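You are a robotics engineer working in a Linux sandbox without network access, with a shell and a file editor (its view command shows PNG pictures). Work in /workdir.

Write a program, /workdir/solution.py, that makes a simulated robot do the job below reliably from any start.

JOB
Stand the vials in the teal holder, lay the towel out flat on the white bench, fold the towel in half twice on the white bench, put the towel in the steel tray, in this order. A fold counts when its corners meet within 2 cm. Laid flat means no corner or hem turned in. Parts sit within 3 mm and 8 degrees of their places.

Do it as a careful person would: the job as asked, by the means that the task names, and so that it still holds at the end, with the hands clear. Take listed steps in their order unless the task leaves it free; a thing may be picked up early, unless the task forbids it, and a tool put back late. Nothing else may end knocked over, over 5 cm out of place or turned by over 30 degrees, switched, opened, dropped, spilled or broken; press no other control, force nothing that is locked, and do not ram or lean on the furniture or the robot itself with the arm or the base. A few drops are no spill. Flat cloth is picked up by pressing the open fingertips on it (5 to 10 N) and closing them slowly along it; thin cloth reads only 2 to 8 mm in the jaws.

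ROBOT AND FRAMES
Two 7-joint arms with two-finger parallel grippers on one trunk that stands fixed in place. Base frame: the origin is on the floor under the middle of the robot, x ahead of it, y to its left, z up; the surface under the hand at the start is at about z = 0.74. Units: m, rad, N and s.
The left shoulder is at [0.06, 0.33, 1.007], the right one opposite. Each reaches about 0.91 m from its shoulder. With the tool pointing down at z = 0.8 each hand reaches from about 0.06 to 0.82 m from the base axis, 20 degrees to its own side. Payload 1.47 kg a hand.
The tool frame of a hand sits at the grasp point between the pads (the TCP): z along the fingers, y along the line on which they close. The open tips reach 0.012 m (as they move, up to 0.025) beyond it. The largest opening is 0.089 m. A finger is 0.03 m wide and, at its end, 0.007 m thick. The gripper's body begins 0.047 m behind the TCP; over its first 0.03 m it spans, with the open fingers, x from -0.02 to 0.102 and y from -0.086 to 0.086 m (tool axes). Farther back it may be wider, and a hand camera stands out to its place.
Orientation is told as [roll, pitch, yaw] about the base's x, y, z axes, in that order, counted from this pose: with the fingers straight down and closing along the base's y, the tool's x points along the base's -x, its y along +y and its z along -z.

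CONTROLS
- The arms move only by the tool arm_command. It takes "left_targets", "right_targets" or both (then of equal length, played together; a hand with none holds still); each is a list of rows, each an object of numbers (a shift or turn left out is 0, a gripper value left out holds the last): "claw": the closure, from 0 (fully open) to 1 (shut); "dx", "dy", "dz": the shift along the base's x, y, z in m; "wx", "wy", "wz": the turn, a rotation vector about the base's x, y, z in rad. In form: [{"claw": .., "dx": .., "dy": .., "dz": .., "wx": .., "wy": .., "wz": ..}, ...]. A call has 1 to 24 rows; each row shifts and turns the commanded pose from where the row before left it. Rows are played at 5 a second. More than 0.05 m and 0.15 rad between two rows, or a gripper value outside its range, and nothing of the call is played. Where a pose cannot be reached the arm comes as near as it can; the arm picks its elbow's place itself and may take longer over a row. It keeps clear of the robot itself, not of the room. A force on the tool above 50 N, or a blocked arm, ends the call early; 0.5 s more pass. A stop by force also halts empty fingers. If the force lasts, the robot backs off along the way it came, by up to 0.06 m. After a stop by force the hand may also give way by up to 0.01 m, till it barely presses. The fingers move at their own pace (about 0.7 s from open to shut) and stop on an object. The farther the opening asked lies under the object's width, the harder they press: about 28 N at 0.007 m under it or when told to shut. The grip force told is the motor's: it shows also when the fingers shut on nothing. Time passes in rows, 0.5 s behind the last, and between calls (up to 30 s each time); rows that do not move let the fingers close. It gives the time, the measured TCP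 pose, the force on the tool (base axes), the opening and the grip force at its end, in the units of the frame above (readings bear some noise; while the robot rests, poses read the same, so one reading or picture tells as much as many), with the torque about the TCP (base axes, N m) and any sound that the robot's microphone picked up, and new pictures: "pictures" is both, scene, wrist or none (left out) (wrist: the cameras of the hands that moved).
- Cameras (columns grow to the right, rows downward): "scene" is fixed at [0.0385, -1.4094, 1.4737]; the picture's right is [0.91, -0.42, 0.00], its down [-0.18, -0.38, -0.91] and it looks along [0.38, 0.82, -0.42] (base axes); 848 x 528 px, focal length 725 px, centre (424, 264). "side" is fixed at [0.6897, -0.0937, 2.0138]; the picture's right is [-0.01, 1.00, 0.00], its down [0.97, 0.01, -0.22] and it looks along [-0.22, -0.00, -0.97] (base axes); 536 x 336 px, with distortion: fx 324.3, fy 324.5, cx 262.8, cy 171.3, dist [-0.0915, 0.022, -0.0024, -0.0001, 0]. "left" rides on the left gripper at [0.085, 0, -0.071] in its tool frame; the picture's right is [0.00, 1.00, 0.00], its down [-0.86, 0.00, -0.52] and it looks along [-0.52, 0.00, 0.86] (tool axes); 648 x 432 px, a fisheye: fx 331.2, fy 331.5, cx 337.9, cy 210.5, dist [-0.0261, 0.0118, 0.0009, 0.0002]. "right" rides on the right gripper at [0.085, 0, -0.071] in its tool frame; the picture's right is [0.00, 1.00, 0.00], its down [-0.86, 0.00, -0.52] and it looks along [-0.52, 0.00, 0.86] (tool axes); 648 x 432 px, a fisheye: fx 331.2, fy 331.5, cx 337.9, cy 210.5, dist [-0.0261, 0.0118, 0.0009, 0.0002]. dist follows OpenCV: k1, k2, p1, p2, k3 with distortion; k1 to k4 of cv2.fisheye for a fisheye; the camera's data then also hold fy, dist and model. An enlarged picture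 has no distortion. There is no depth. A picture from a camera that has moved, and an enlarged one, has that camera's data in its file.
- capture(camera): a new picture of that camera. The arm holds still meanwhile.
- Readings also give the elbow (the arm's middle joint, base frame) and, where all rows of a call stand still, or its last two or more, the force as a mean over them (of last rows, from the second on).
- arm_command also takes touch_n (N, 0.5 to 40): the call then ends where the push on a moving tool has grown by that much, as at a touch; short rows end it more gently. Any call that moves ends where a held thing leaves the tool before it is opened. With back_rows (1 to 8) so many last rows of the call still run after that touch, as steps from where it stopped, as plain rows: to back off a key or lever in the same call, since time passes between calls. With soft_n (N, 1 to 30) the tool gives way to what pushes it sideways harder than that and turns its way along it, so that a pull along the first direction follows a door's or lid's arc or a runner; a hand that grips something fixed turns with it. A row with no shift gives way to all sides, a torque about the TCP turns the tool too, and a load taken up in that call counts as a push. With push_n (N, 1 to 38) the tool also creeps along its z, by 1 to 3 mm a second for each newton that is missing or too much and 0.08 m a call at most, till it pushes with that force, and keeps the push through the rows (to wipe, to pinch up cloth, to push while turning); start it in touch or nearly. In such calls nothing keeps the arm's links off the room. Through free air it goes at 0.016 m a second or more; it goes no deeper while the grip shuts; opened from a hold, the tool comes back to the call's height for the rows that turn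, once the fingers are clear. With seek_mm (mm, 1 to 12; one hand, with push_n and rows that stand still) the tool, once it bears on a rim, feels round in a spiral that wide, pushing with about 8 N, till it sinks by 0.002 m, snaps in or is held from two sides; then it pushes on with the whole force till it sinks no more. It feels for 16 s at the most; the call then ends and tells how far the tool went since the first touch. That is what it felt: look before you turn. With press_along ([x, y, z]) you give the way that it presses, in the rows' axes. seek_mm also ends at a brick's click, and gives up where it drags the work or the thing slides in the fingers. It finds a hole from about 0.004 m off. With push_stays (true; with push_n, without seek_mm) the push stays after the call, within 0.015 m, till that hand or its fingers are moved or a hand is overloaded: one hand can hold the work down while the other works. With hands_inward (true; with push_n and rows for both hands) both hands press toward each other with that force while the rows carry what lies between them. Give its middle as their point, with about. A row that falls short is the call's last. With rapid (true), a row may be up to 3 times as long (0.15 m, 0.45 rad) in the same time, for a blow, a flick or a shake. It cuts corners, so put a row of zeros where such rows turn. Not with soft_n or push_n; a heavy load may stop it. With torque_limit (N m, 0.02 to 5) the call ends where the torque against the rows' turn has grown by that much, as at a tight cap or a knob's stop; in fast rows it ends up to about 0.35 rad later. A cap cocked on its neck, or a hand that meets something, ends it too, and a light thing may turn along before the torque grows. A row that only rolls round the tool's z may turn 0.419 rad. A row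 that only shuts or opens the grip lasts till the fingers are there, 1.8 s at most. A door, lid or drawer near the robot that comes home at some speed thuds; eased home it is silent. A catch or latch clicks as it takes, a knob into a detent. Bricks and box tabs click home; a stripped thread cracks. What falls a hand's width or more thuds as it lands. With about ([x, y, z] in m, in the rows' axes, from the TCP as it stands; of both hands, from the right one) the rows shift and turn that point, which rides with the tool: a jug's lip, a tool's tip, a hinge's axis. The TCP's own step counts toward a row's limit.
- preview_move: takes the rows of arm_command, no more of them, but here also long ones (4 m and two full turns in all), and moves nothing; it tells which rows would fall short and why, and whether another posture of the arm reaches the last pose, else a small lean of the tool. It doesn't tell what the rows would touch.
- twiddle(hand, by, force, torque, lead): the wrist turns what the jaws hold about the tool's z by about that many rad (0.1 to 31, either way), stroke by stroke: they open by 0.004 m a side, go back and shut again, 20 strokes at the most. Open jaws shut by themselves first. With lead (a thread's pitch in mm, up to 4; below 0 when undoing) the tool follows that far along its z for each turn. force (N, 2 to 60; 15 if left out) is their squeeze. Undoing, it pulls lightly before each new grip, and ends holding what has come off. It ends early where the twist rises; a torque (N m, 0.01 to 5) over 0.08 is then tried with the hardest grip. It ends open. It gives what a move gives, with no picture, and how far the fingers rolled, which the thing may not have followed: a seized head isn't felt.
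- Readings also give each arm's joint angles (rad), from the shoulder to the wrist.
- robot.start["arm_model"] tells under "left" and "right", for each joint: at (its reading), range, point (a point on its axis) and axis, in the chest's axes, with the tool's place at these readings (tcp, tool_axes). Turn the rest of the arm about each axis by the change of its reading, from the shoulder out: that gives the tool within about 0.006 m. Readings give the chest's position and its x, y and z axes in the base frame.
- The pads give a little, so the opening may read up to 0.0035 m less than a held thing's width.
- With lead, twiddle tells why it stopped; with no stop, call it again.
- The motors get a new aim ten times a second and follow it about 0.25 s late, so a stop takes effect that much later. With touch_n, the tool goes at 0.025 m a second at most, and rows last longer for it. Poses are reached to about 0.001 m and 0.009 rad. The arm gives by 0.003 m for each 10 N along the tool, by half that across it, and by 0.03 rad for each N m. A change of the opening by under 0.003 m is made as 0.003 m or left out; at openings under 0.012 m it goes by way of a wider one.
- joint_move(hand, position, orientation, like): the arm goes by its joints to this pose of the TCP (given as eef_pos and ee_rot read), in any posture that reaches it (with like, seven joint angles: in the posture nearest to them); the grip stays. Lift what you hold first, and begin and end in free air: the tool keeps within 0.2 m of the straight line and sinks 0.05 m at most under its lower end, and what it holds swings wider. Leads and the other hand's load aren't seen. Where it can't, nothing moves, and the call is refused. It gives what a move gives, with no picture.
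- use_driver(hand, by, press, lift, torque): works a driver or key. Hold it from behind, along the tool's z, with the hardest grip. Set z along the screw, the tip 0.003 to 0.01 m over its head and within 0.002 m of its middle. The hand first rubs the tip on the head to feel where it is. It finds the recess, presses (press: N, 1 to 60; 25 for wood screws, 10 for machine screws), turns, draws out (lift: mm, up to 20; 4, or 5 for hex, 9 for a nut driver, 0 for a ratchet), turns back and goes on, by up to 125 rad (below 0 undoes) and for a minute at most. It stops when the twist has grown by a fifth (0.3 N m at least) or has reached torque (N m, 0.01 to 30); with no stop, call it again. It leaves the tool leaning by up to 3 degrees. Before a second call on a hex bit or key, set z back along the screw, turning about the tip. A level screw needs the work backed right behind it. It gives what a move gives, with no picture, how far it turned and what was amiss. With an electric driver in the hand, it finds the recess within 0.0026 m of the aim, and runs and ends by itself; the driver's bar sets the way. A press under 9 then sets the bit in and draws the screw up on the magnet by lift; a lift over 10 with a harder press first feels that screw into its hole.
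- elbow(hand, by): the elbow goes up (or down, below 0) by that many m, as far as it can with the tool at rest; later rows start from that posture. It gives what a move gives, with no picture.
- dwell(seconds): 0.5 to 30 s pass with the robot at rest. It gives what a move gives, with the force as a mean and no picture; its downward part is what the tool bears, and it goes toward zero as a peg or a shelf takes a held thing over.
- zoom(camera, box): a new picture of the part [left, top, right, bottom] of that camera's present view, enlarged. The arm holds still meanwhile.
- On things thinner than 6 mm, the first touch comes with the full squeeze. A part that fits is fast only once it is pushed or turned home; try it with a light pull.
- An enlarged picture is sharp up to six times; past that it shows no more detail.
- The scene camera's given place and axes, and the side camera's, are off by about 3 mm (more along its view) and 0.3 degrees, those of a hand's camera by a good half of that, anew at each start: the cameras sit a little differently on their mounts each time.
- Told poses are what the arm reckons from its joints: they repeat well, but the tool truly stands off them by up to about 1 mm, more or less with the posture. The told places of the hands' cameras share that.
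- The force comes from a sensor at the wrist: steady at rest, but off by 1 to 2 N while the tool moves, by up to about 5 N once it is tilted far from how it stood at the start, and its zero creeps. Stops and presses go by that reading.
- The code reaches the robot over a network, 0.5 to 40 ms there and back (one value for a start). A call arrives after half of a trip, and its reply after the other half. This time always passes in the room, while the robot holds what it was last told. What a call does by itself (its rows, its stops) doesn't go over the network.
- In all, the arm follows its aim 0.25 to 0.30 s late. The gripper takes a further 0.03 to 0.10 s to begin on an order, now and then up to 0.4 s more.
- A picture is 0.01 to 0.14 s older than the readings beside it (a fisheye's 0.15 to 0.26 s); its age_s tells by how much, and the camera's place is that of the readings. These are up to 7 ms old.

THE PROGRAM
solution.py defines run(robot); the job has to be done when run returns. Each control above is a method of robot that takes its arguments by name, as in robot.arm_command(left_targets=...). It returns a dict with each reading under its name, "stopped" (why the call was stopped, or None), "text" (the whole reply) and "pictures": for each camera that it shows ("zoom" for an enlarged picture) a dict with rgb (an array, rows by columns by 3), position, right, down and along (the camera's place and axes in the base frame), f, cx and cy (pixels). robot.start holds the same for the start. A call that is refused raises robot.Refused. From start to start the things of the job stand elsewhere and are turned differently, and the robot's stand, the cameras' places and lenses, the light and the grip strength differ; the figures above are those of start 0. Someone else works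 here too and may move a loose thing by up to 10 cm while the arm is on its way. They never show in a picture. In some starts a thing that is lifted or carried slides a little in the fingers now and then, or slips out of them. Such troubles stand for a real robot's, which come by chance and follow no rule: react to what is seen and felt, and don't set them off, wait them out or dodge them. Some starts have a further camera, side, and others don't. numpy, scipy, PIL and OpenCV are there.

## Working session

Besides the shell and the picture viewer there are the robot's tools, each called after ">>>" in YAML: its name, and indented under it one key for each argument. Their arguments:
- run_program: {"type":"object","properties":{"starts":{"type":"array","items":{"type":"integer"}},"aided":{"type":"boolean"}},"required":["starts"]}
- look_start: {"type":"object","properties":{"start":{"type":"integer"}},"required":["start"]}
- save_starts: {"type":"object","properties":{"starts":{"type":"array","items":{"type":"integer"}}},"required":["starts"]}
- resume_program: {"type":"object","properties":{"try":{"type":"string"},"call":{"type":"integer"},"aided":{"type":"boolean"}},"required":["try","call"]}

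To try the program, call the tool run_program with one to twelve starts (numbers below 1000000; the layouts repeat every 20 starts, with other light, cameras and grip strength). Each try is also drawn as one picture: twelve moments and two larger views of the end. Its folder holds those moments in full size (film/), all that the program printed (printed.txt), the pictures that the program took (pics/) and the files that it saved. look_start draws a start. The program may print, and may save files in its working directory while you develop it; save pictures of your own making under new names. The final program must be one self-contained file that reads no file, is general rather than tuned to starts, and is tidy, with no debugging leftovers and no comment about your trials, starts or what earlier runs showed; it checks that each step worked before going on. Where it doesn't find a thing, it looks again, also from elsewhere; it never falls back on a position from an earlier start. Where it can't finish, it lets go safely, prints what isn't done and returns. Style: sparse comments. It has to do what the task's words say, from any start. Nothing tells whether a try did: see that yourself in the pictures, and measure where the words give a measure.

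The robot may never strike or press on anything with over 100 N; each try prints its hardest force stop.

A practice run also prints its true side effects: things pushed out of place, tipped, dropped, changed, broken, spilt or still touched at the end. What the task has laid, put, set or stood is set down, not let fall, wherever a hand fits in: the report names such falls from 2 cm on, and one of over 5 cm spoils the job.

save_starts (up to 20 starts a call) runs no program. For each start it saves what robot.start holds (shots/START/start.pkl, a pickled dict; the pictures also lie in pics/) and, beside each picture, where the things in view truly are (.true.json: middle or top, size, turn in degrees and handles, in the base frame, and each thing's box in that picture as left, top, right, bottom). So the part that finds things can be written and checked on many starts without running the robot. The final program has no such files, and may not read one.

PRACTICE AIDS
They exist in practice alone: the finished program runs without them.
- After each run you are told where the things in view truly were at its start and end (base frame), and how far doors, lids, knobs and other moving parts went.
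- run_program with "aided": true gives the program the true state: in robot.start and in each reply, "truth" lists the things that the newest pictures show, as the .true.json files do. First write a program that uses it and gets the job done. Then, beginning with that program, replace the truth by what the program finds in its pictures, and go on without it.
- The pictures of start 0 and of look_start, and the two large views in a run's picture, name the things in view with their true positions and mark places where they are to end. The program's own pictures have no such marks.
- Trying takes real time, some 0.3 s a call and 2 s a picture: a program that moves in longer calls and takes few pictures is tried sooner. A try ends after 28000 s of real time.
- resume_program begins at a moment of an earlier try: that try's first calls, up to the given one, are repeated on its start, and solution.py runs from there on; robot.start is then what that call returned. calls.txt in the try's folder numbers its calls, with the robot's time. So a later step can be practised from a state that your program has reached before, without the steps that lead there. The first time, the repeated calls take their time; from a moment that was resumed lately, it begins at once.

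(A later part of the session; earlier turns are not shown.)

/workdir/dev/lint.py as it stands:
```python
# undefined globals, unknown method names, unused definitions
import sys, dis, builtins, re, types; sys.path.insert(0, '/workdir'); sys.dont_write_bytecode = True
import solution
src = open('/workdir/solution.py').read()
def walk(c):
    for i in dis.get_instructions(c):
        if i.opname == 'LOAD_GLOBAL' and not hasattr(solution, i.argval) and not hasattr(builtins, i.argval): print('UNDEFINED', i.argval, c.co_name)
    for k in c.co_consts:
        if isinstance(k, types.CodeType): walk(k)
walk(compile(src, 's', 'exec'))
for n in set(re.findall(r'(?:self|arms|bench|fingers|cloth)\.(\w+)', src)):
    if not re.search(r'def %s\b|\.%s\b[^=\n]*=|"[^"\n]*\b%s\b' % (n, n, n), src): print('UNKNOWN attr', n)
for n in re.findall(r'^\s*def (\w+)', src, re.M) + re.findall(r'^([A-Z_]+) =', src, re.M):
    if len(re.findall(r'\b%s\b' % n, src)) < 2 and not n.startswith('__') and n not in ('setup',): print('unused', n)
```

View /workdir/view/s.png

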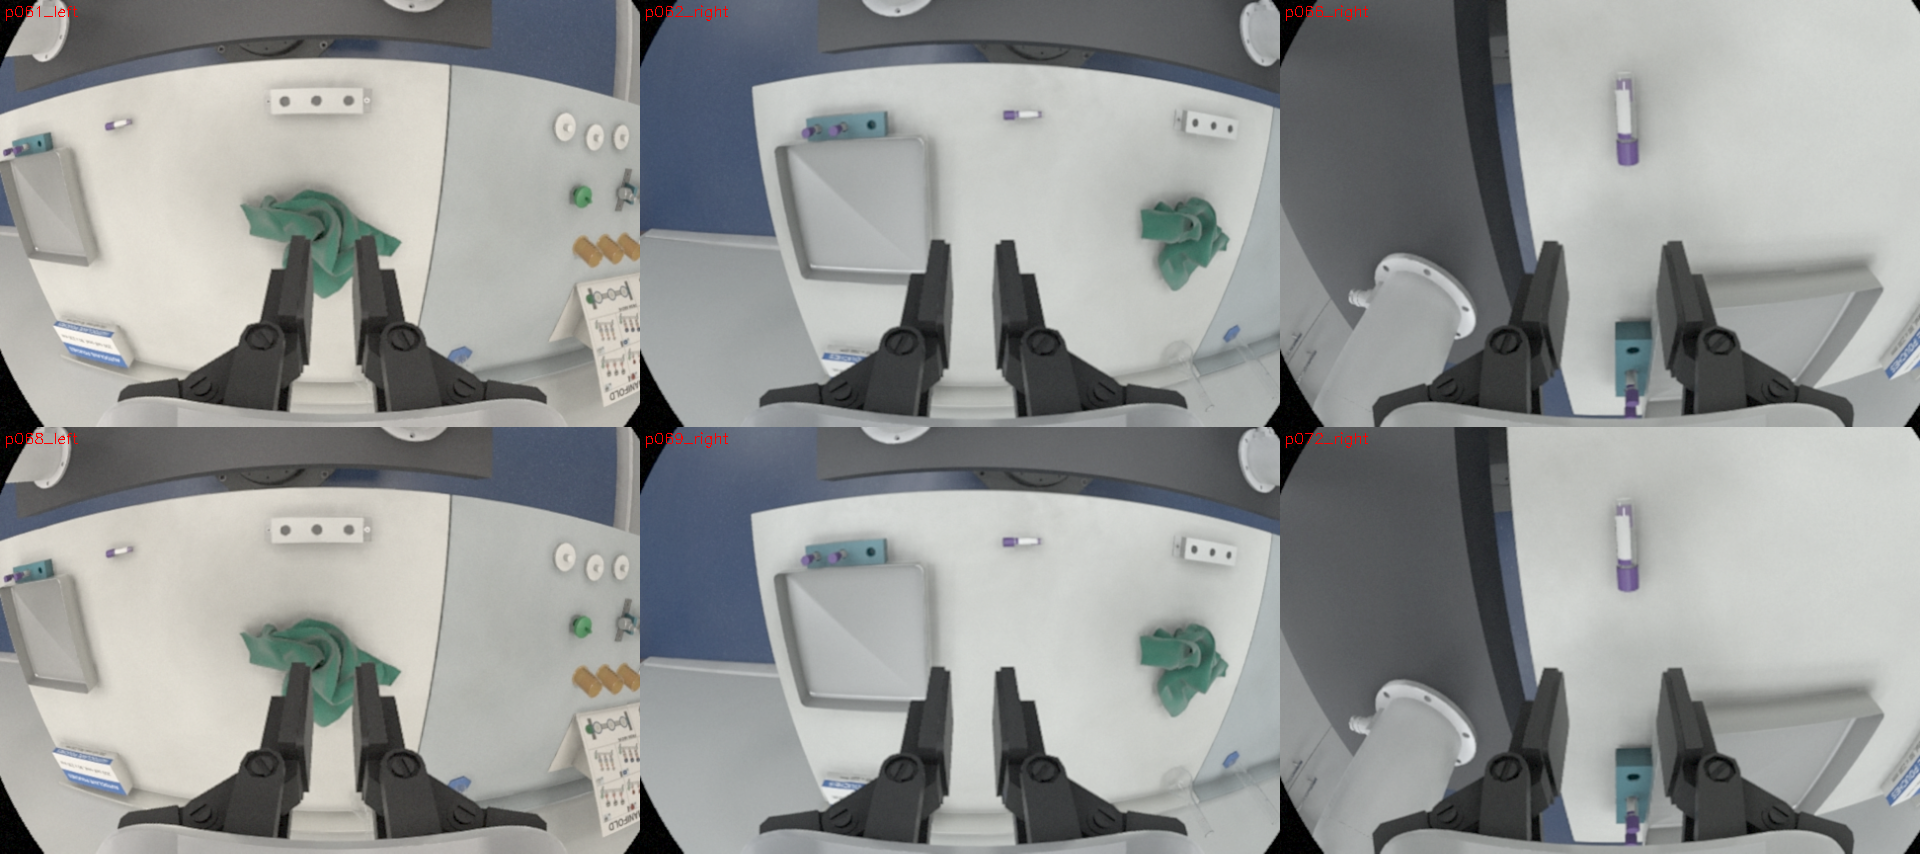

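```bash
cd /workdir && wc -l src/*.py && cat src/a_core.py src/b_view.py
```

```text
  285 src/a_core.py
   92 src/b_view.py
  224 src/c_find.py
  170 src/e_job.py
  609 src/f_towel.py
 1380 total
"""Stands the vials in the holder, then spreads the towel, folds it twice and lays it in the tray."""
import itertools
from collections import namedtuple

import cv2
import numpy as np
from scipy.spatial.transform import Rotation

HANDS = ("left", "right")
SIDE = {"left": 1.0, "right": -1.0}
OTHER = {"left": "right", "right": "left"}
FINGERS_DOWN = np.diag([-1.0, 1.0, -1.0])
UP = np.array([0.0, 0.0, 1.0])
AHEAD, LEFTWARD = np.eye(2)
UPRIGHT = np.zeros(2)
FULL_OPEN = 0.089
GIVE = 0.0003
STRETCH_LIMIT = 0.632

BENCH_Z = 0.74
CLOTH_Z = BENCH_Z + 0.002
TRAVEL_Z = BENCH_Z + 0.12
LOOK_Z = BENCH_Z + 0.40
VIAL_LENGTH = 0.06
CAP_RADIUS = 0.007
CAP_TOP_Z = BENCH_Z + 0.064
CAP_GRIP = 0.018
HOLDER_TOP_Z = BENCH_Z + 0.023
HOLDER_HALF = np.array([0.066, 0.018])
HOLE_RADIUS = 0.0066
RACK_HALF = np.array([0.076, 0.018])
HOLDER_TO_TRAY = 0.143
TRAY_HALF = 0.125
TRAY_FLOOR_Z = BENCH_Z + 0.004
TRAY_RIM_Z = BENCH_Z + 0.04
TOWEL = 0.358
HANGING = TOWEL / 2 - 0.015
FOLD_SLACK = 0.011

# lean: the way the fingers point from straight down, as a level vector whose length is the angle
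Pose = namedtuple("Pose", "p yaw lean width", defaults=(UPRIGHT, None))


class Failed(Exception):
    pass


class Box(namedtuple("Box", "centre axis half")):
    """A level rectangle."""

    def local(self, xy):
        return (xy - self.centre) @ np.array([self.axis, across(self.axis)]).T

    def point(self, u, v):
        return self.centre + u * self.axis + v * across(self.axis)

    def gap(self, xy):
        return (abs(self.local(xy)) - self.half).max(-1)

    def corners(self):
        return np.array([self.point(u * self.half[0], v * self.half[1]) for u, v in ((1, 1), (-1, 1), (-1, -1), (1, -1))])


def norm(v):
    return float(np.linalg.norm(v))


def unit(v):
    return np.asarray(v, float) / max(norm(v), 1e-9)


def heading(v):
    return float(np.arctan2(v[1], v[0]))


def along(angle):
    return np.array([np.cos(angle), np.sin(angle)])


def across(v):
    return np.array([-v[1], v[0]])


def turned(v, angle):
    return np.cos(angle) * v + np.sin(angle) * across(v)


def wrap(angle, period=2 * np.pi):
    return (angle + period / 2) % period - period / 2


def at(xy, z):
    return np.array([xy[0], xy[1], z], float)


def leaning(lean):
    return Rotation.from_rotvec([lean[1], -lean[0], 0.0]).as_matrix()


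def tool_axes(yaw, lean):
    return leaning(lean) @ Rotation.from_rotvec(yaw * UP).as_matrix() @ FINGERS_DOWN


def tip_reach(width):
    """How far the fingertips stand beyond the TCP; the fingers swing on 55 mm links."""
    return np.sqrt(0.055 ** 2 - (width / 2 - 0.009) ** 2) - 0.03


def tips_at(point, yaw, lean=UPRIGHT, width=0.0):
    return Pose(point - tip_reach(width) * tool_axes(yaw, lean)[:, 2], yaw, lean, width)


def tips_over(xy, height, yaw, lean, width):
    """A pose in which the lowest edge of the fingertips is that high over the bench."""
    drop = abs(tool_axes(yaw, lean)[2, :2]) @ [0.015, width / 2 + 0.004]
    return tips_at(at(xy, BENCH_Z + height + drop), yaw, lean, width)


def lower_tip_at(point, yaw, lean, width):
    """A pose, leaning across the jaws, in which the lower fingertip's lowest edge is at a point."""
    rising = at(np.cos(norm(lean)) * unit(lean), np.sin(norm(lean)))
    return tips_at(point + (width / 2 + 0.007) * rising, yaw, lean, width)


def shoulder(hand):
    return np.array([0.06, 0.33 * SIDE[hand], 1.007])


def azimuth(hand, p):
    return heading(p[:2] - shoulder(hand)[:2])


def wrist_turn(hand, p, yaw):
    """The last joint's angle from its stop; it is free from about 0.1 to 6.2 rad."""
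    return SIDE[hand] * (yaw - azimuth(hand, p))


def within_wrist(hand, p, yaw, margin=0.3):
    return azimuth(hand, p) + SIDE[hand] * np.clip(wrist_turn(hand, p, yaw), margin, 2 * np.pi - margin)


def yaw_for(hand, p, camera_side):
    """The yaw within the wrist's range that puts the hand's camera on that side."""
    return azimuth(hand, p) + SIDE[hand] * (wrist_turn(hand, p, heading(-camera_side)) % (2 * np.pi))


def stretch(hand, pose):
    """The distance from shoulder to wrist that a pose needs."""
    down = tool_axes(pose.yaw, pose.lean)[:, 2]
    flange = pose.p - 0.247 * down - shoulder(hand)
    axial = flange @ down
    return float(np.hypot(axial, norm(flange - axial * down) - 0.076))


def lean_to_reach(hand, tips, wanted=UPRIGHT):
    """A wanted lean, with as much outward lean added as the fingertips need to get to a point."""
    for angle in np.arange(0.0, 1.15, 0.02):
        lean = wanted + angle * along(azimuth(hand, tips))
        if stretch(hand, tips_at(tips, 0.0, lean)) < STRETCH_LIMIT:
            break
    return lean


class Arms:
    """Moves both hands through absolute poses and keeps the latest readings."""

    def __init__(self, robot):
        self.robot = robot
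        self.state = robot.start
        self.aim = {hand: self.measured(hand) for hand in HANDS}

    def position(self, hand):
        return np.array(self.state[hand + "_eef_pos"], float)

    def axes(self, hand):
        return Rotation.from_euler("xyz", self.state[hand + "_ee_rot"]).as_matrix() @ FINGERS_DOWN

    def tips(self, hand):
        return self.position(hand) + tip_reach(self.width(hand)) * self.axes(hand)[:, 2]

    def force(self, hand):
        return np.array(self.state[hand + "_force"], float)

    def width(self, hand):
        return self.state[hand + "_grip_width"]

    def joints(self, hand):
        return self.state[hand + "_joint angles"]

    def measured(self, hand):
        p, axes = self.position(hand), self.axes(hand)
        lean = unit(axes[:2, 2]) * np.arccos(np.clip(-axes[2, 2], -1, 1))
        yaw = heading(-leaning(lean).T @ axes[:, 0])
        wrist = azimuth(hand, p) + SIDE[hand] * (self.joints(hand)[6] + np.pi)
        return Pose(p - GIVE * self.force(hand)[2] * UP, wrist + wrap(yaw - wrist), lean)

    def rows(self, paths, step):
        """Cuts paths of equally many poses into rows that the hands play together."""
        rows = {hand: [] for hand in paths}
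        last = {hand: self.aim[hand] for hand in paths}
        for goals in zip(*paths.values()):
            legs = [(last[hand], goal) for hand, goal in zip(paths, goals)]
            turn = 0.145 if any(norm(b.p - a.p) + norm(a.lean) + norm(b.lean) for a, b in legs) else 0.41
            need = max(max(norm(b.p - a.p) / step, (abs(b.yaw - a.yaw) + norm(b.lean - a.lean)) / turn) for a, b in legs)
            count = max(1, int(np.ceil(need - 1e-6)))
            for hand, (a, b) in zip(paths, legs):
                axes = [tool_axes(a.yaw + t * (b.yaw - a.yaw), a.lean + t * (b.lean - a.lean))
                        for t in np.linspace(0, 1, count + 1)]
                for old, new in zip(axes, axes[1:]):
                    values = np.r_[(b.p - a.p) / count, Rotation.from_matrix(new @ old.T).as_rotvec()]
                    rows[hand].append(dict(zip(("dx", "dy", "dz", "wx", "wy", "wz"), map(float, values))))
                if b.width is not None:
                    rows[hand][-count]["claw"] = float(np.clip(1 - b.width / FULL_OPEN, 0, 1))
                last[hand] = b
        return rows

    def go(self, paths, step=0.045, **options):
        """Plays a pose or a list of poses for each hand; tells whether they were played to the end."""
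        paths = {hand: [path] if isinstance(path, Pose) else path for hand, path in paths.items()}
        rows = self.rows(paths, step)
        for i in range(0, len(next(iter(rows.values()))), 24):
            targets = {hand + "_targets": r[i:i + 24] for hand, r in rows.items()}
            self.state = self.robot.arm_command(**targets, **options)
            cut = bool(self.state["stopped"]) or "out of reach" in self.state["text"]
            if cut:
                break
        for hand, path in paths.items():
            lost = cut or "push_n" in options or norm(path[-1].p - self.position(hand)) > 0.012
            self.aim[hand] = self.measured(hand) if lost else path[-1]._replace(width=None)
        return not cut

    def shifted(self, hand, by=(0, 0, 0), width=None):
        return self.aim[hand]._replace(p=self.aim[hand].p + by, width=width)

    def swing(self, hand, pose, bends=None):
        """Goes by the joints, to a plain posture; the shoulder joints drift against each other otherwise."""
        upper, elbow, wrist = bends or (0.0, *self.joints(hand)[3:6:2])
        like = [-SIDE[hand] * azimuth(hand, pose.p), upper, 0.0, elbow, 0.0, wrist, wrist_turn(hand, pose.p, pose.yaw) - np.pi]
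        angles = Rotation.from_matrix(tool_axes(pose.yaw, pose.lean) @ FINGERS_DOWN).as_euler("xyz")
        try:
            self.state = self.robot.joint_move(hand=hand, position=pose.p.tolist(), orientation=angles.tolist(),
                                               like=[float(q) for q in like])
        except self.robot.Refused:
            return
        self.aim[hand] = self.measured(hand)

    def rise(self, z, hands=HANDS):
        low = [hand for hand in hands if self.aim[hand].p[2] < z - 0.01]
        if low:
            self.go({hand: self.shifted(hand, (z - self.aim[hand].p[2]) * UP) for hand in low})

    def roll(self, yaws):
        """Makes the larger part of a long turn on the spot, where the wrist is quickest."""
        paths = {}
        for hand, yaw in yaws.items():
            aim = self.aim[hand]._replace(lean=UPRIGHT)
            yaw = within_wrist(hand, aim.p, yaw, 0.7)
            if abs(yaw - aim.yaw) > 1.2:
                paths[hand] = [aim, aim._replace(yaw=yaw)]
        if paths:
            self.go(paths)

    def park(self, poses):
        """Takes empty hands up to poses high over the bench and well apart."""
        self.rise(TRAVEL_Z, list(poses))
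        far = {hand: pose for hand, pose in poses.items() if abs(pose.yaw - self.aim[hand].yaw) > 2.0}
        if far:
            self.go({hand: pose._replace(lean=UPRIGHT, yaw=self.aim[hand].yaw + azimuth(hand, pose.p) - azimuth(hand, self.aim[hand].p))
                     if hand in far else pose for hand, pose in poses.items()})
            self.roll({hand: pose.yaw for hand, pose in far.items()})
        self.go({hand: [pose, pose] for hand, pose in poses.items()})
        for hand, pose in poses.items():
            if abs(self.joints(hand)[2]) > 0.9 or norm(self.aim[hand].p - pose.p) > 0.02:
                self.swing(hand, pose)

    def sync(self, hands=HANDS):
        """Reckons the next move from where the hands are, not from where they were sent."""
        for hand in hands:
            self.aim[hand] = self.measured(hand)

    def look(self, camera):
        return View(self.robot.capture(camera=camera)["pictures"][camera])

    def zoom(self, camera, box):
        return View(self.robot.zoom(camera=camera, box=[int(v) for v in box])["pictures"]["zoom"])


class View:
    """A picture with its camera model and its pixels sorted by colour."""

    def __init__(self, picture):
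        self.origin = np.array(picture["position"], float)
        self.axes = np.array([picture[k] for k in ("right", "down", "along")], float)
        self.focal = np.array([picture["f"], picture.get("fy", picture["f"])], float)
        self.centre = np.array([picture["cx"], picture["cy"]], float)
        self.model = picture.get("model")
        self.dist = np.array(picture.get("dist", np.zeros(5)), float)

        rgb = cv2.GaussianBlur(np.asarray(picture["rgb"], np.float32), (0, 0), 0.7)
        pixels = rgb[::4, ::4].reshape(-1, 3)
        grey = pixels[(pixels.min(1) > 0.72 * pixels.max(1)) & (pixels.min(1) > 60)]
        white = np.median(grey[grey.sum(1) >= np.median(grey.sum(1))], 0) if len(grey) > 50 else 190.0
        rgb /= white
        r, g, b = np.log(rgb + 0.06).transpose(2, 0, 1)
        hue = np.degrees(np.arctan2(b - g, g - r))
        chroma = np.hypot(b - g, g - r)
        self.level = rgb.mean(2)
        self.green = (chroma > 0.15) & (hue > -42) & (hue < -3) & (rgb[..., 1] > 0.05)
        self.teal = (chroma > 0.2) & (hue > 1) & (hue < 30)
        self.purple = (chroma > 0.27) & (hue > 95) & (hue < 135)
        self.grey = chroma < 0.15
        black = cv2.medianBlur(np.uint8(self.grey & (self.level < 0.3)), 5) > 0
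        self.clear = ~grown(shrunk(black, 4), 8)
        self.clear[int(0.92 * len(rgb)):] = False

    def project(self, points):
        c = (np.asarray(points, float) - self.origin) @ self.axes.T
        xy = c[..., :2] / np.maximum(c[..., 2:], 1e-4)
        r2 = (xy ** 2).sum(-1, keepdims=True)
        k = self.dist
        if self.model == "fisheye":
            r = np.sqrt(r2) + 1e-9
            t = np.arctan(r)
            xy = xy * t * np.polyval([k[3], k[2], k[1], k[0], 1.0], t * t) / r
        elif self.model:
            r2 = np.minimum(r2, 2.0)
            shear = 2 * (xy @ [k[3], k[2]])[..., None]
            xy = xy * (np.polyval([k[4], k[1], k[0], 1.0], r2) + shear) + r2 * [k[3], k[2]]
        return xy * self.focal + self.centre

    def rays(self, pixels):
        xy = ((np.asarray(pixels, float) - self.centre) / self.focal).reshape(-1, 1, 2)
        if self.model == "fisheye":
            xy = cv2.fisheye.undistortPoints(xy, np.eye(3), self.dist)
        elif self.model:
            xy = cv2.undistortPoints(xy, np.eye(3), self.dist)
        rays = np.c_[xy[:, 0], np.ones(len(xy))] @ self.axes
        rays /= np.linalg.norm(rays, axis=1, keepdims=True)
        return rays.reshape(np.shape(pixels)[:-1] + (3,))

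    def on_plane(self, pixels, z):
        rays = self.rays(pixels)
        return self.origin[:2] + rays[..., :2] * (z - self.origin[2]) / np.minimum(rays[..., 2:], -1e-3)

    def sample(self, image, xy, z, outside=0.0):
        """An image's values at a grid of level points."""
        points = np.concatenate([xy, np.full(xy.shape[:-1] + (1,), z)], -1)
        pixels = np.clip(self.project(points), -9, 9999).astype(np.float32)
        return cv2.remap(image.astype(np.float32), pixels, None, cv2.INTER_LINEAR, borderValue=outside)

    def outlines(self, mask, z):
        """The outlines of a mask's patches, cast on a level plane, the largest first."""
        contours = cv2.findContours(mask.astype(np.uint8), cv2.RETR_EXTERNAL, cv2.CHAIN_APPROX_NONE)[0]
        cast = [self.on_plane(c[:, 0], z) for c in contours if len(c) > 5]
        return sorted((o for o in cast if in_work_area(o.mean(0))), key=area, reverse=True)


def grown(mask, cells):
    return cv2.dilate(np.uint8(mask), np.ones((2 * cells + 1,) * 2, np.uint8)) > 0


def shrunk(mask, cells):
    return ~grown(~mask, cells)


def in_work_area(xy):
    return 0.12 < xy[0] < 0.95 and abs(xy[1]) < 0.75


def area(outline):
    return cv2.contourArea(np.float32(outline))


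def grid(centre, axis, half, cell):
    """Level points round a centre; the first index runs along the axis, the second across it."""
    u, v = (np.arange(-round(h / cell), round(h / cell) + 1) * cell for h in half)
    return centre + u[:, None, None] * axis + v[None, :, None] * across(axis)
```

```bash
cd /workdir && cat src/c_find.py
```

```text
def box_round(points):
    centre, size, angle = cv2.minAreaRect(np.float32(points))
    axis, half = along(np.radians(angle)), np.array(size) / 2
    return Box(np.array(centre), axis, half) if half[0] > half[1] else Box(np.array(centre), across(axis), half[::-1])


def nearest(points, target, within=np.inf):
    best = min(points, key=lambda p: norm(p - target), default=None)
    return best if best is not None and norm(best - target) < within else None


def steepest(views, xy):
    return min(views, key=lambda view: norm(view.origin[:2] - xy) / (view.origin[2] - BENCH_Z))


def find_caps(view):
    """The axes of upright vials. A cap's far edge belongs to its top, its near edge to its side."""
    caps = []
    for outline in view.outlines(view.purple, CAP_TOP_Z):
        away = unit(outline.mean(0) - view.origin[:2])
        u, v = outline @ away, outline @ across(away)
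        radius = np.ptp(v) / 2
        if 0.6 * CAP_RADIUS < radius < 1.5 * CAP_RADIUS and np.ptp(u) > 1.5 * radius:
            caps.append((u.max() - radius) * away + (v.min() + radius) * across(away))
    return caps


def find_holder(view):
    for outline in view.outlines(view.teal, HOLDER_TOP_Z):
        cells = grid(box_round(outline).centre, along(0.0), (0.1, 0.1), 0.001)
        solid = np.minimum(view.sample(view.teal, cells, HOLDER_TOP_Z), view.sample(view.teal, cells, BENCH_Z + 0.008)) > 0.5
        if solid.sum() > 2000:
            box = box_round(cells[solid])
            if (abs(box.half - HOLDER_HALF) < 0.009).all():
                return box._replace(half=HOLDER_HALF)
    return None


def find_holes(view, near, half=0.09, cell=0.0005):
    """The holder's empty holes: rings that are darker inside than outside all the way round."""
    cells = grid(near, along(0.0), (half, half), cell)
    shade = np.log(view.sample(view.level, cells, HOLDER_TOP_Z) + 0.03)
    teal = view.sample(view.teal, cells, HOLDER_TOP_Z)
    offsets = grid(np.zeros(2), along(0.0), (0.012, 0.012), cell)
    radius = np.linalg.norm(offsets, axis=2)

    def ring(image, inner, outer):
        kernel = np.float32((radius >= inner) & (radius < outer))
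        return cv2.filter2D(image, -1, kernel / kernel.sum())

    shade = np.maximum(shade, ring(shade, 0.008, 0.011) - 0.3)
    score = ring(shade, HOLE_RADIUS, HOLE_RADIUS + 0.002) - ring(shade, HOLE_RADIUS - 0.002, HOLE_RADIUS)
    score[(ring(teal, 0.008, 0.011) < 0.85) | (ring(teal, 0.0, HOLE_RADIUS) < 0.3)] = 0
    peaks = (score > 0.1) & (score == cv2.dilate(score, np.ones((41, 41), np.uint8)))
    return list(cells[peaks])


def find_tray(view, holder, known):
    """The tray hangs on one of the holder's long sides: the one where three rims show."""
    def rims(tray):
        contrast = []
        for out in (tray.axis, across(tray.axis), -across(tray.axis)):
            strip = grid(tray.centre + TRAY_HALF * out, out, (0.02, 0.09), 0.001)
            contrast.append(np.median(np.ptp(view.sample(view.level, strip, TRAY_RIM_Z - 0.01), axis=0)))
        floor = grid(tray.centre, tray.axis, (0.09, 0.09), 0.01)
        return np.minimum(contrast, 0.2).sum() * view.sample(view.grey, floor, TRAY_FLOOR_Z).mean()

    sides = across(holder.axis), -across(holder.axis)
    trays = [Box(holder.centre + HOLDER_TO_TRAY * side, side, np.full(2, TRAY_HALF)) for side in sides]
    return max(trays, key=(lambda tray: tray.axis @ known.axis) if known else rims)


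CELL = 0.002
PLAN = grid(np.array([0.56, 0.0]), along(0.0), (0.44, 0.72), CELL)
Corner = namedtuple("Corner", "p out angle")
Strip = namedtuple("Strip", "near far spare")


def on_plan(image, xy):
    index = np.clip(np.rint((xy - PLAN[0, 0]) / CELL).astype(int), 0, np.array(image.shape) - 1)
    return image[index[..., 0], index[..., 1]]


def mosaic(views, masks, z):
    """Masks of several views on one plan of the bench, and which part of the plan was seen."""
    total = weight = 0.0
    for view, mask in zip(views, masks):
        cast = view.sample(np.dstack([mask & view.clear, view.clear]), PLAN, z)
        nearness = (((PLAN - view.origin[:2]) ** 2).sum(2) + 0.05) ** -3
        total, weight = total + nearness * cast[..., 0], weight + nearness * cast[..., 1]
    return total > 0.5 * weight, weight > 0


class Cloth:
    """The towel's outline from above, anticlockwise."""

    def __init__(self, outline, whole):
        self.outline, self.whole = outline, whole
        self.box = box_round(outline)
        self.share = area(outline) / TOWEL ** 2
        self.quad = self.fit_quad()
        self.sides = np.linalg.norm(np.roll(self.quad, -1, 0) - self.quad, axis=1)
        self.missing = np.array([np.linalg.norm(outline - p, axis=1).min() for p in self.quad])

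    def fit_quad(self):
        """The corners in which lines through the four edges meet."""
        corners, lines = self.box.corners(), []
        self.ragged = 0.0
        for a, b in zip(corners, np.roll(corners, -1, 0)):
            u, v = Box(a, unit(b - a), None).local(self.outline).T
            edge = (abs(u / norm(b - a) - 0.5) < 0.38) & (v < 0.5 * self.box.half.min())
            slope, offset = np.polyfit(u[edge], v[edge], 1) if edge.sum() > 9 else (0.0, 0.0)
            self.ragged = max(self.ragged, np.max(abs(v - slope * u - offset)[edge], initial=0.0))
            normal = across(unit(b - a)) - np.clip(slope, -0.4, 0.4) * unit(b - a)
            lines.append(np.r_[normal, normal @ a + offset])
        pairs = np.stack([np.roll(lines, 1, 0), lines], 1)
        return np.linalg.solve(pairs[..., :2], pairs[..., 2:])[..., 0]

    def misfit(self, length, width):
        """How far the outline is from a rectangle of that size."""
        sides = min(abs(self.sides - size * 2).max() for size in ([length, width], [width, length]))
        return max(sides, self.ragged, self.missing.max() - 0.004)

    def edge(self, out):
        """The two ends of the edge that faces that way."""
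        i = np.argmax((self.quad + np.roll(self.quad, -1, 0)) @ out)
        return self.quad[i], self.quad[(i + 1) % 4]

    def tip(self, corner, out):
        """A corner of the quad, moved along a direction to where the cloth really ends."""
        offsets = self.outline - corner
        return corner + np.max(offsets[np.linalg.norm(offsets, axis=1) < 0.025] @ out, initial=-0.01) * out

    def corners(self):
        """The outline's sharp outer points."""
        before, after = (np.roll(self.outline, k, 0) - self.outline for k in (13, -13))
        angles = (np.arctan2(before[:, 1], before[:, 0]) - np.arctan2(after[:, 1], after[:, 0])) % (2 * np.pi)
        found = []
        for i in np.argsort(angles):
            if angles[i] > 2.6:
                break
            if all(norm(self.outline[i] - c.p) > 0.035 for c in found):
                body = self.outline[np.linalg.norm(self.outline - self.outline[i], axis=1) < 0.045]
                found.append(Corner(self.outline[i], unit(self.outline[i] - body.mean(0)), angles[i]))
        return found


def find_towel(views, z=CLOTH_Z):
    green, seen = mosaic(views, [view.green for view in views], z)
    green = cv2.medianBlur(np.uint8(shrunk(grown(green, 1), 1)), 3)
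    contour = max(cv2.findContours(green, cv2.RETR_EXTERNAL, cv2.CHAIN_APPROX_NONE)[0], key=cv2.contourArea, default=None)
    if contour is None or cv2.contourArea(contour) * CELL ** 2 < 0.06 * TOWEL ** 2:
        return None
    outline = PLAN[contour[:, 0, 1], contour[:, 0, 0]]
    if cv2.contourArea(np.float32(outline), True) < 0:
        outline = outline[::-1]
    tangents = np.roll(outline, -2, 0) - np.roll(outline, 2, 0)
    outline = outline + tangents[:, ::-1] * [0.15, -0.15]
    return Cloth(outline, on_plan(shrunk(seen, 3), outline).mean() > 0.98)


def find_clutter(views):
    """Where the plan shows anything but bare bench top or towel: things, edges, the seam to the next bench."""
    def marked(view):
        level = np.uint8(np.clip(view.level * 170, 0, 255))
        marks = ~view.grey | (view.level < 0.4) | (level < 0.85 * cv2.medianBlur(level, 15))
        return grown(marks, 1) & ~grown(shrunk(view.green, 2) | ~view.clear, 16)

    clutter, seen = mosaic(views, [marked(view) for view in views], BENCH_Z)
    return clutter | ~seen


def find_edge(view, middle, out, half_length, reach=0.035):
    """How far beyond a point the towel ends along a direction; None if its edge does not show there."""
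    strip = grid(middle, out, (reach, half_length), 0.0005)
    green, clear = np.moveaxis(view.sample(np.dstack([view.green, view.clear]), strip, CLOTH_Z), 2, 0)
    balance = np.cumsum((2 * green - 1) * clear, axis=0)
    shows = (balance.max(0) > 10) & (balance.max(0) - balance[-1] > 10)
    return np.median(balance.argmax(0)[shows] + 1) * 0.0005 - reach if shows.mean() > 0.5 else None


def find_corner(view, corner, out, outer, close=0.03):
    """A corner seen from close by, where the edges facing out and outer meet; the second is measured that close to it."""
    for way, back, span in ((out, outer, 0.03), (outer, out, close)):
        shift = find_edge(view, corner - span * back, way, span / 2)
        if shift is None:
            return None
        corner = corner + shift * way
    return corner


def find_strip(view, middle, way):
    """The towel folded once, with its crease on the right; the crease's near end may be hidden."""
    left = across(way)
    near, far, crease = corners = [find_corner(view, middle + TOWEL / 2 * u + TOWEL / 4 * v, u, v)
                                   for u, v in ((-way, left), (way, left), (way, -left))]
    print('strip', corners)
    if any(corner is None for corner in corners):
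        return None
    spare = norm(far - crease) - TOWEL / 2
    return Strip(near, far, max(spare, 0.0)) if max(abs(norm(far - near) - TOWEL), abs(spare)) < FOLD_SLACK else None


def find_middle(view, middle, outer):
    """The middle of a full-length edge seen from close by; None if the edge has moved along itself."""
    ends = [find_edge(view, middle - 0.02 * outer + TOWEL / 2 * way, way, 0.012) for way in (across(outer), -across(outer))]
    depth = find_edge(view, middle, outer, 0.03)
    print('middle', ends, depth)
    ends = [end for end in ends if end is not None]
    if depth is None or not ends or not -0.02 < max(ends) < 0.013:
        return None
    return middle + depth * outer


def find_tip(view, tip, out):
    cells = grid(tip, out, (0.03, 0.02), 0.001)
    points = cells[shrunk(view.sample(view.green, cells, CLOTH_Z + 0.003) > 0.5, 1)]
    if len(points) < 60:
        return None
    depth = (points - tip) @ out
    end = points[depth > depth.max() - 0.015].mean(0)
    return end + (depth.max() + 0.002 - (end - tip) @ out) * out if depth.max() < 0.025 else None
```

```bash
cd /workdir && cat src/e_job.py; cat dev/main_all.py; cat dev/build.sh; cat dev/main.py
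```

```text
class Bench:
    """What the hands' cameras have seen of the workplace."""

    LOOKOUTS = ((0.30, 0.22), (0.48, 0.16), (0.42, 0.45))

    def __init__(self, arms):
        self.arms = arms
        self.views = []
        self.holder = self.tray = self.rack = None

    @staticmethod
    def lookout(hand, xy):
        p = at(xy, LOOK_Z)
        yaw = SIDE[hand] * max(0.0, SIDE[hand] * azimuth(hand, p) + 0.3)
        return Pose(p, yaw, -0.15 * along(yaw), 0.016)

    def surveys(self):
        """Yields both hands' views from one lookout after another."""
        for x, y in self.LOOKOUTS:
            self.arms.park({hand: self.lookout(hand, (x, SIDE[hand] * y)) for hand in HANDS})
            self.views = [self.arms.look(hand) for hand in HANDS]
            self.note_holder(self.views)
            yield self.views

    def stand_aside(self, hand):
        self.arms.park({hand: self.lookout(hand, (0.38, SIDE[hand] * 0.62))})

    def note_holder(self, views):
        found = {view: find_holder(view) for view in views}
        views = [view for view in views if found[view]]
        if views:
            view = steepest(views, found[views[0]].centre)
            self.holder, self.tray = found[view], find_tray(view, found[view], self.tray)
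        return bool(views)


class Vials:
    """Takes the vials to the holder one by one."""

    OPEN = 0.036

    def __init__(self, arms, bench):
        self.arms, self.bench = arms, bench
        self.total = 0

    def run(self):
        for _ in range(7):
            loose, holes, housed = self.take_stock()
            print('stock', loose, holes, housed)
            if not loose:
                if housed < max(self.total, 1):
                    raise Failed("a vial is nowhere to be seen")
                return
            if not holes:
                raise Failed("the holder has no free hole")
            loose.sort(key=lambda cap: norm(cap - self.bench.holder.centre))
            holes.sort(key=lambda hole: -norm(hole - loose[0]))
            hand = min(HANDS, key=lambda h: max(norm(p - shoulder(h)[:2]) for p in loose + holes))
            self.bench.stand_aside(OTHER[hand])
            for i, (cap, hole) in enumerate(zip(loose, holes)):
                foot_z = self.clear_height(cap, hole, loose[i + 1:] + self.housed)
                if not (self.pick(hand, cap, foot_z) and self.place(hand, hole, foot_z)):
                    break
        raise Failed("the vials would not all go into the holder")

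    def take_stock(self):
        """The vials outside the holder, its free holes, and how many vials stand in it."""
        bench = self.bench
        for views in bench.surveys():
            if bench.holder is None:
                continue
            seen = sorted(((norm(cap - view.origin[:2]), cap) for view in views for cap in find_caps(view)), key=lambda s: s[0])
            caps = []
            for _, cap in seen:
                if nearest(caps, cap, 0.03) is None:
                    caps.append(cap)
            loose = [cap for cap in caps if bench.holder.gap(cap) > -0.005]
            holes = find_holes(steepest(views, bench.holder.centre), bench.holder.centre)
            if bench.rack is None and loose:
                axis = box_round(loose).axis if len(loose) > 1 else along(np.pi / 2)
                bench.rack = Box(np.mean(loose, 0), axis, RACK_HALF)
            self.total = max(self.total, len(caps))
            if bool(loose) == bool(holes):
                break
        if bench.holder is None:
            raise Failed("the teal holder is nowhere to be seen")
        self.housed = [cap for cap in caps if bench.holder.gap(cap) <= -0.005]
        return loose, holes, len(caps) - len(loose)

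    def clear_height(self, start, end, caps):
        """How high the vial's foot has to travel to pass over what is on the way."""
        way = Box((start + end) / 2, unit(end - start), np.array([norm(end - start) / 2, 0.03]))
        cells = grid(*way, 0.005)
        towel = any(view.sample(view.green, cells, TRAY_RIM_Z).mean() > 0.003 for view in self.bench.views)
        return CAP_TOP_Z + 0.03 if towel or any(way.gap(cap) < 0 for cap in caps) else TRAY_RIM_Z + 0.012

    def pick(self, hand, cap, foot_z):
        arms = self.arms
        side = self.bench.rack.axis * np.sign(self.bench.rack.axis @ (cap - shoulder(hand)[:2]))
        yaw = yaw_for(hand, cap, side)
        for lean in np.arange(0.0, 0.6, 0.05)[:, None] * side:
            hover = tips_at(at(cap, CAP_TOP_Z + 0.05), yaw, lean, self.OPEN)
            if stretch(hand, hover) < STRETCH_LIMIT:
                break
        arms.go({hand: [hover._replace(p=hover.p - at(0.04 * side, -0.03)), hover, hover]})
        cap = nearest(find_caps(arms.look(hand)), cap, 0.02)
        print('cap', cap, lean)
        if cap is None:
            return False
        heights = (CAP_TOP_Z + 0.015, CAP_TOP_Z - CAP_GRIP)
        down = [tips_at(at(cap + 0.01 * lean, z), yaw, lean, 2 * CAP_RADIUS)._replace(width=self.OPEN) for z in heights]
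        arms.sync([hand])
        arms.go({hand: down}, step=0.02)
        arms.go({hand: arms.shifted(hand, width=0.0)})
        self.foot = arms.axes(hand).T @ (at(cap, CAP_TOP_Z - VIAL_LENGTH) - arms.position(hand)) * [1, 0, 1]
        self.home = cap
        if self.holding(hand):
            arms.go({hand: arms.shifted(hand, (foot_z - CAP_TOP_Z + VIAL_LENGTH) * UP)}, step=0.012)
        if not self.holding(hand):
            arms.go({hand: arms.shifted(hand, width=self.OPEN)})
            return False
        return True

    def holding(self, hand):
        return 0.008 < self.arms.width(hand) < 0.018

    def place(self, hand, hole, foot_z):
        arms, holder = self.arms, self.bench.holder
        held = arms.aim[hand]
        yaw = min((yaw_for(hand, hole, s * holder.axis) for s in (1, -1)), key=lambda y: abs(y - held.yaw))
        lean = norm(held.lean) * along(heading(held.lean) + yaw - held.yaw)

        def foot_at(xy, z):
            return Pose(at(xy, z) - tool_axes(yaw, lean) @ self.foot, yaw, lean)

        past = 0.02
        for _ in range(4):
            hover = foot_at(hole + past * along(yaw), foot_z)
            arms.rise(hover.p[2], [hand])
            arms.go({hand: [hover, hover]}, step=0.035)
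            if not self.holding(hand):
                return False
            found = nearest(find_holes(arms.look(hand), hole, 0.13), hole)
            print('hole', found)
            if found is not None and past > 0 and norm(found - hole) < 0.015:
                return self.insert(hand, foot_at(found, CAP_TOP_Z - VIAL_LENGTH))
            hole, past = (hole, -0.08) if found is None else (found, 0.02)
            foot_z = CAP_TOP_Z + 0.015
        raise Failed('moved')

    def insert(self, hand, seat):
        arms = self.arms

        def above(height):
            return seat._replace(p=seat.p + height * UP)

        arms.sync([hand])
        arms.go({hand: [above(arms.aim[hand].p[2] - seat.p[2]), above(0.03), above(0.03)]}, step=0.02)
        arms.sync([hand])
        for _ in range(3):
            arms.go({hand: [above(min(0.027, arms.aim[hand].p[2] - seat.p[2])), above(0.001)]}, step=0.003, touch_n=5.0)
            print('short', arms.position(hand) - seat.p)
            if arms.position(hand)[2] - seat.p[2] < 0.008:
                break
        else:
            arms.go({hand: [arms.aim[hand]] * 2}, push_n=6.0, seek_mm=5.0, press_along=[0, 0, -1])
        arms.go({hand: [arms.shifted(hand, width=self.OPEN), arms.shifted(hand, 0.06 * UP)]}, step=0.02)
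        return True

def run(robot):
    global PEEK, VARIANT, FOLD_SLACK, CYCLES, ONCE
    PEEK = ('lying',); CYCLES = 5; ONCE = True
    np.set_printoptions(precision=4, suppress=True, legacy='1.25')
    FOLD_SLACK = 0.02
    r = Spy(robot); a = Arms(r); b = Bench(a); r.limit = 2400
    fold, once = Towel.fold_again, Towel.fold_once
    def fold_again(self):
        global PEEK
        PEEK = ('scooped', 'raised', 'lying'); return fold(self)
    def fold_once(self):
        peek(self, 'lying'); return once(self)
    Towel.fold_again, Towel.fold_once = fold_again, fold_once
    try:
        Vials(a, b).run()
        Towel(a, b).run()
        print('DONE')
    except Failed as e:
        print('FAILED', e)
    except Exception:
        import traceback; print('FAILED crash', traceback.format_exc())
    print('real', _time.time() - r.t0)
#!/bin/bash
# build.sh [main file]  -> solution.py with the logging wrapper
cd /workdir; cat src/[a-y]_*.py dev/dbg.py ${1:-dev/main.py} > solution.py; python3 dev/lint.py

def run(robot):
    np.set_printoptions(precision=4, suppress=True)
    r = Spy(robot); a = Arms(r); b = Bench(a)
    try:
        Vials(a, b).run()
    except Failed as e:
        print('FAILED', e)
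    print('real', _time.time() - r.t0)
```

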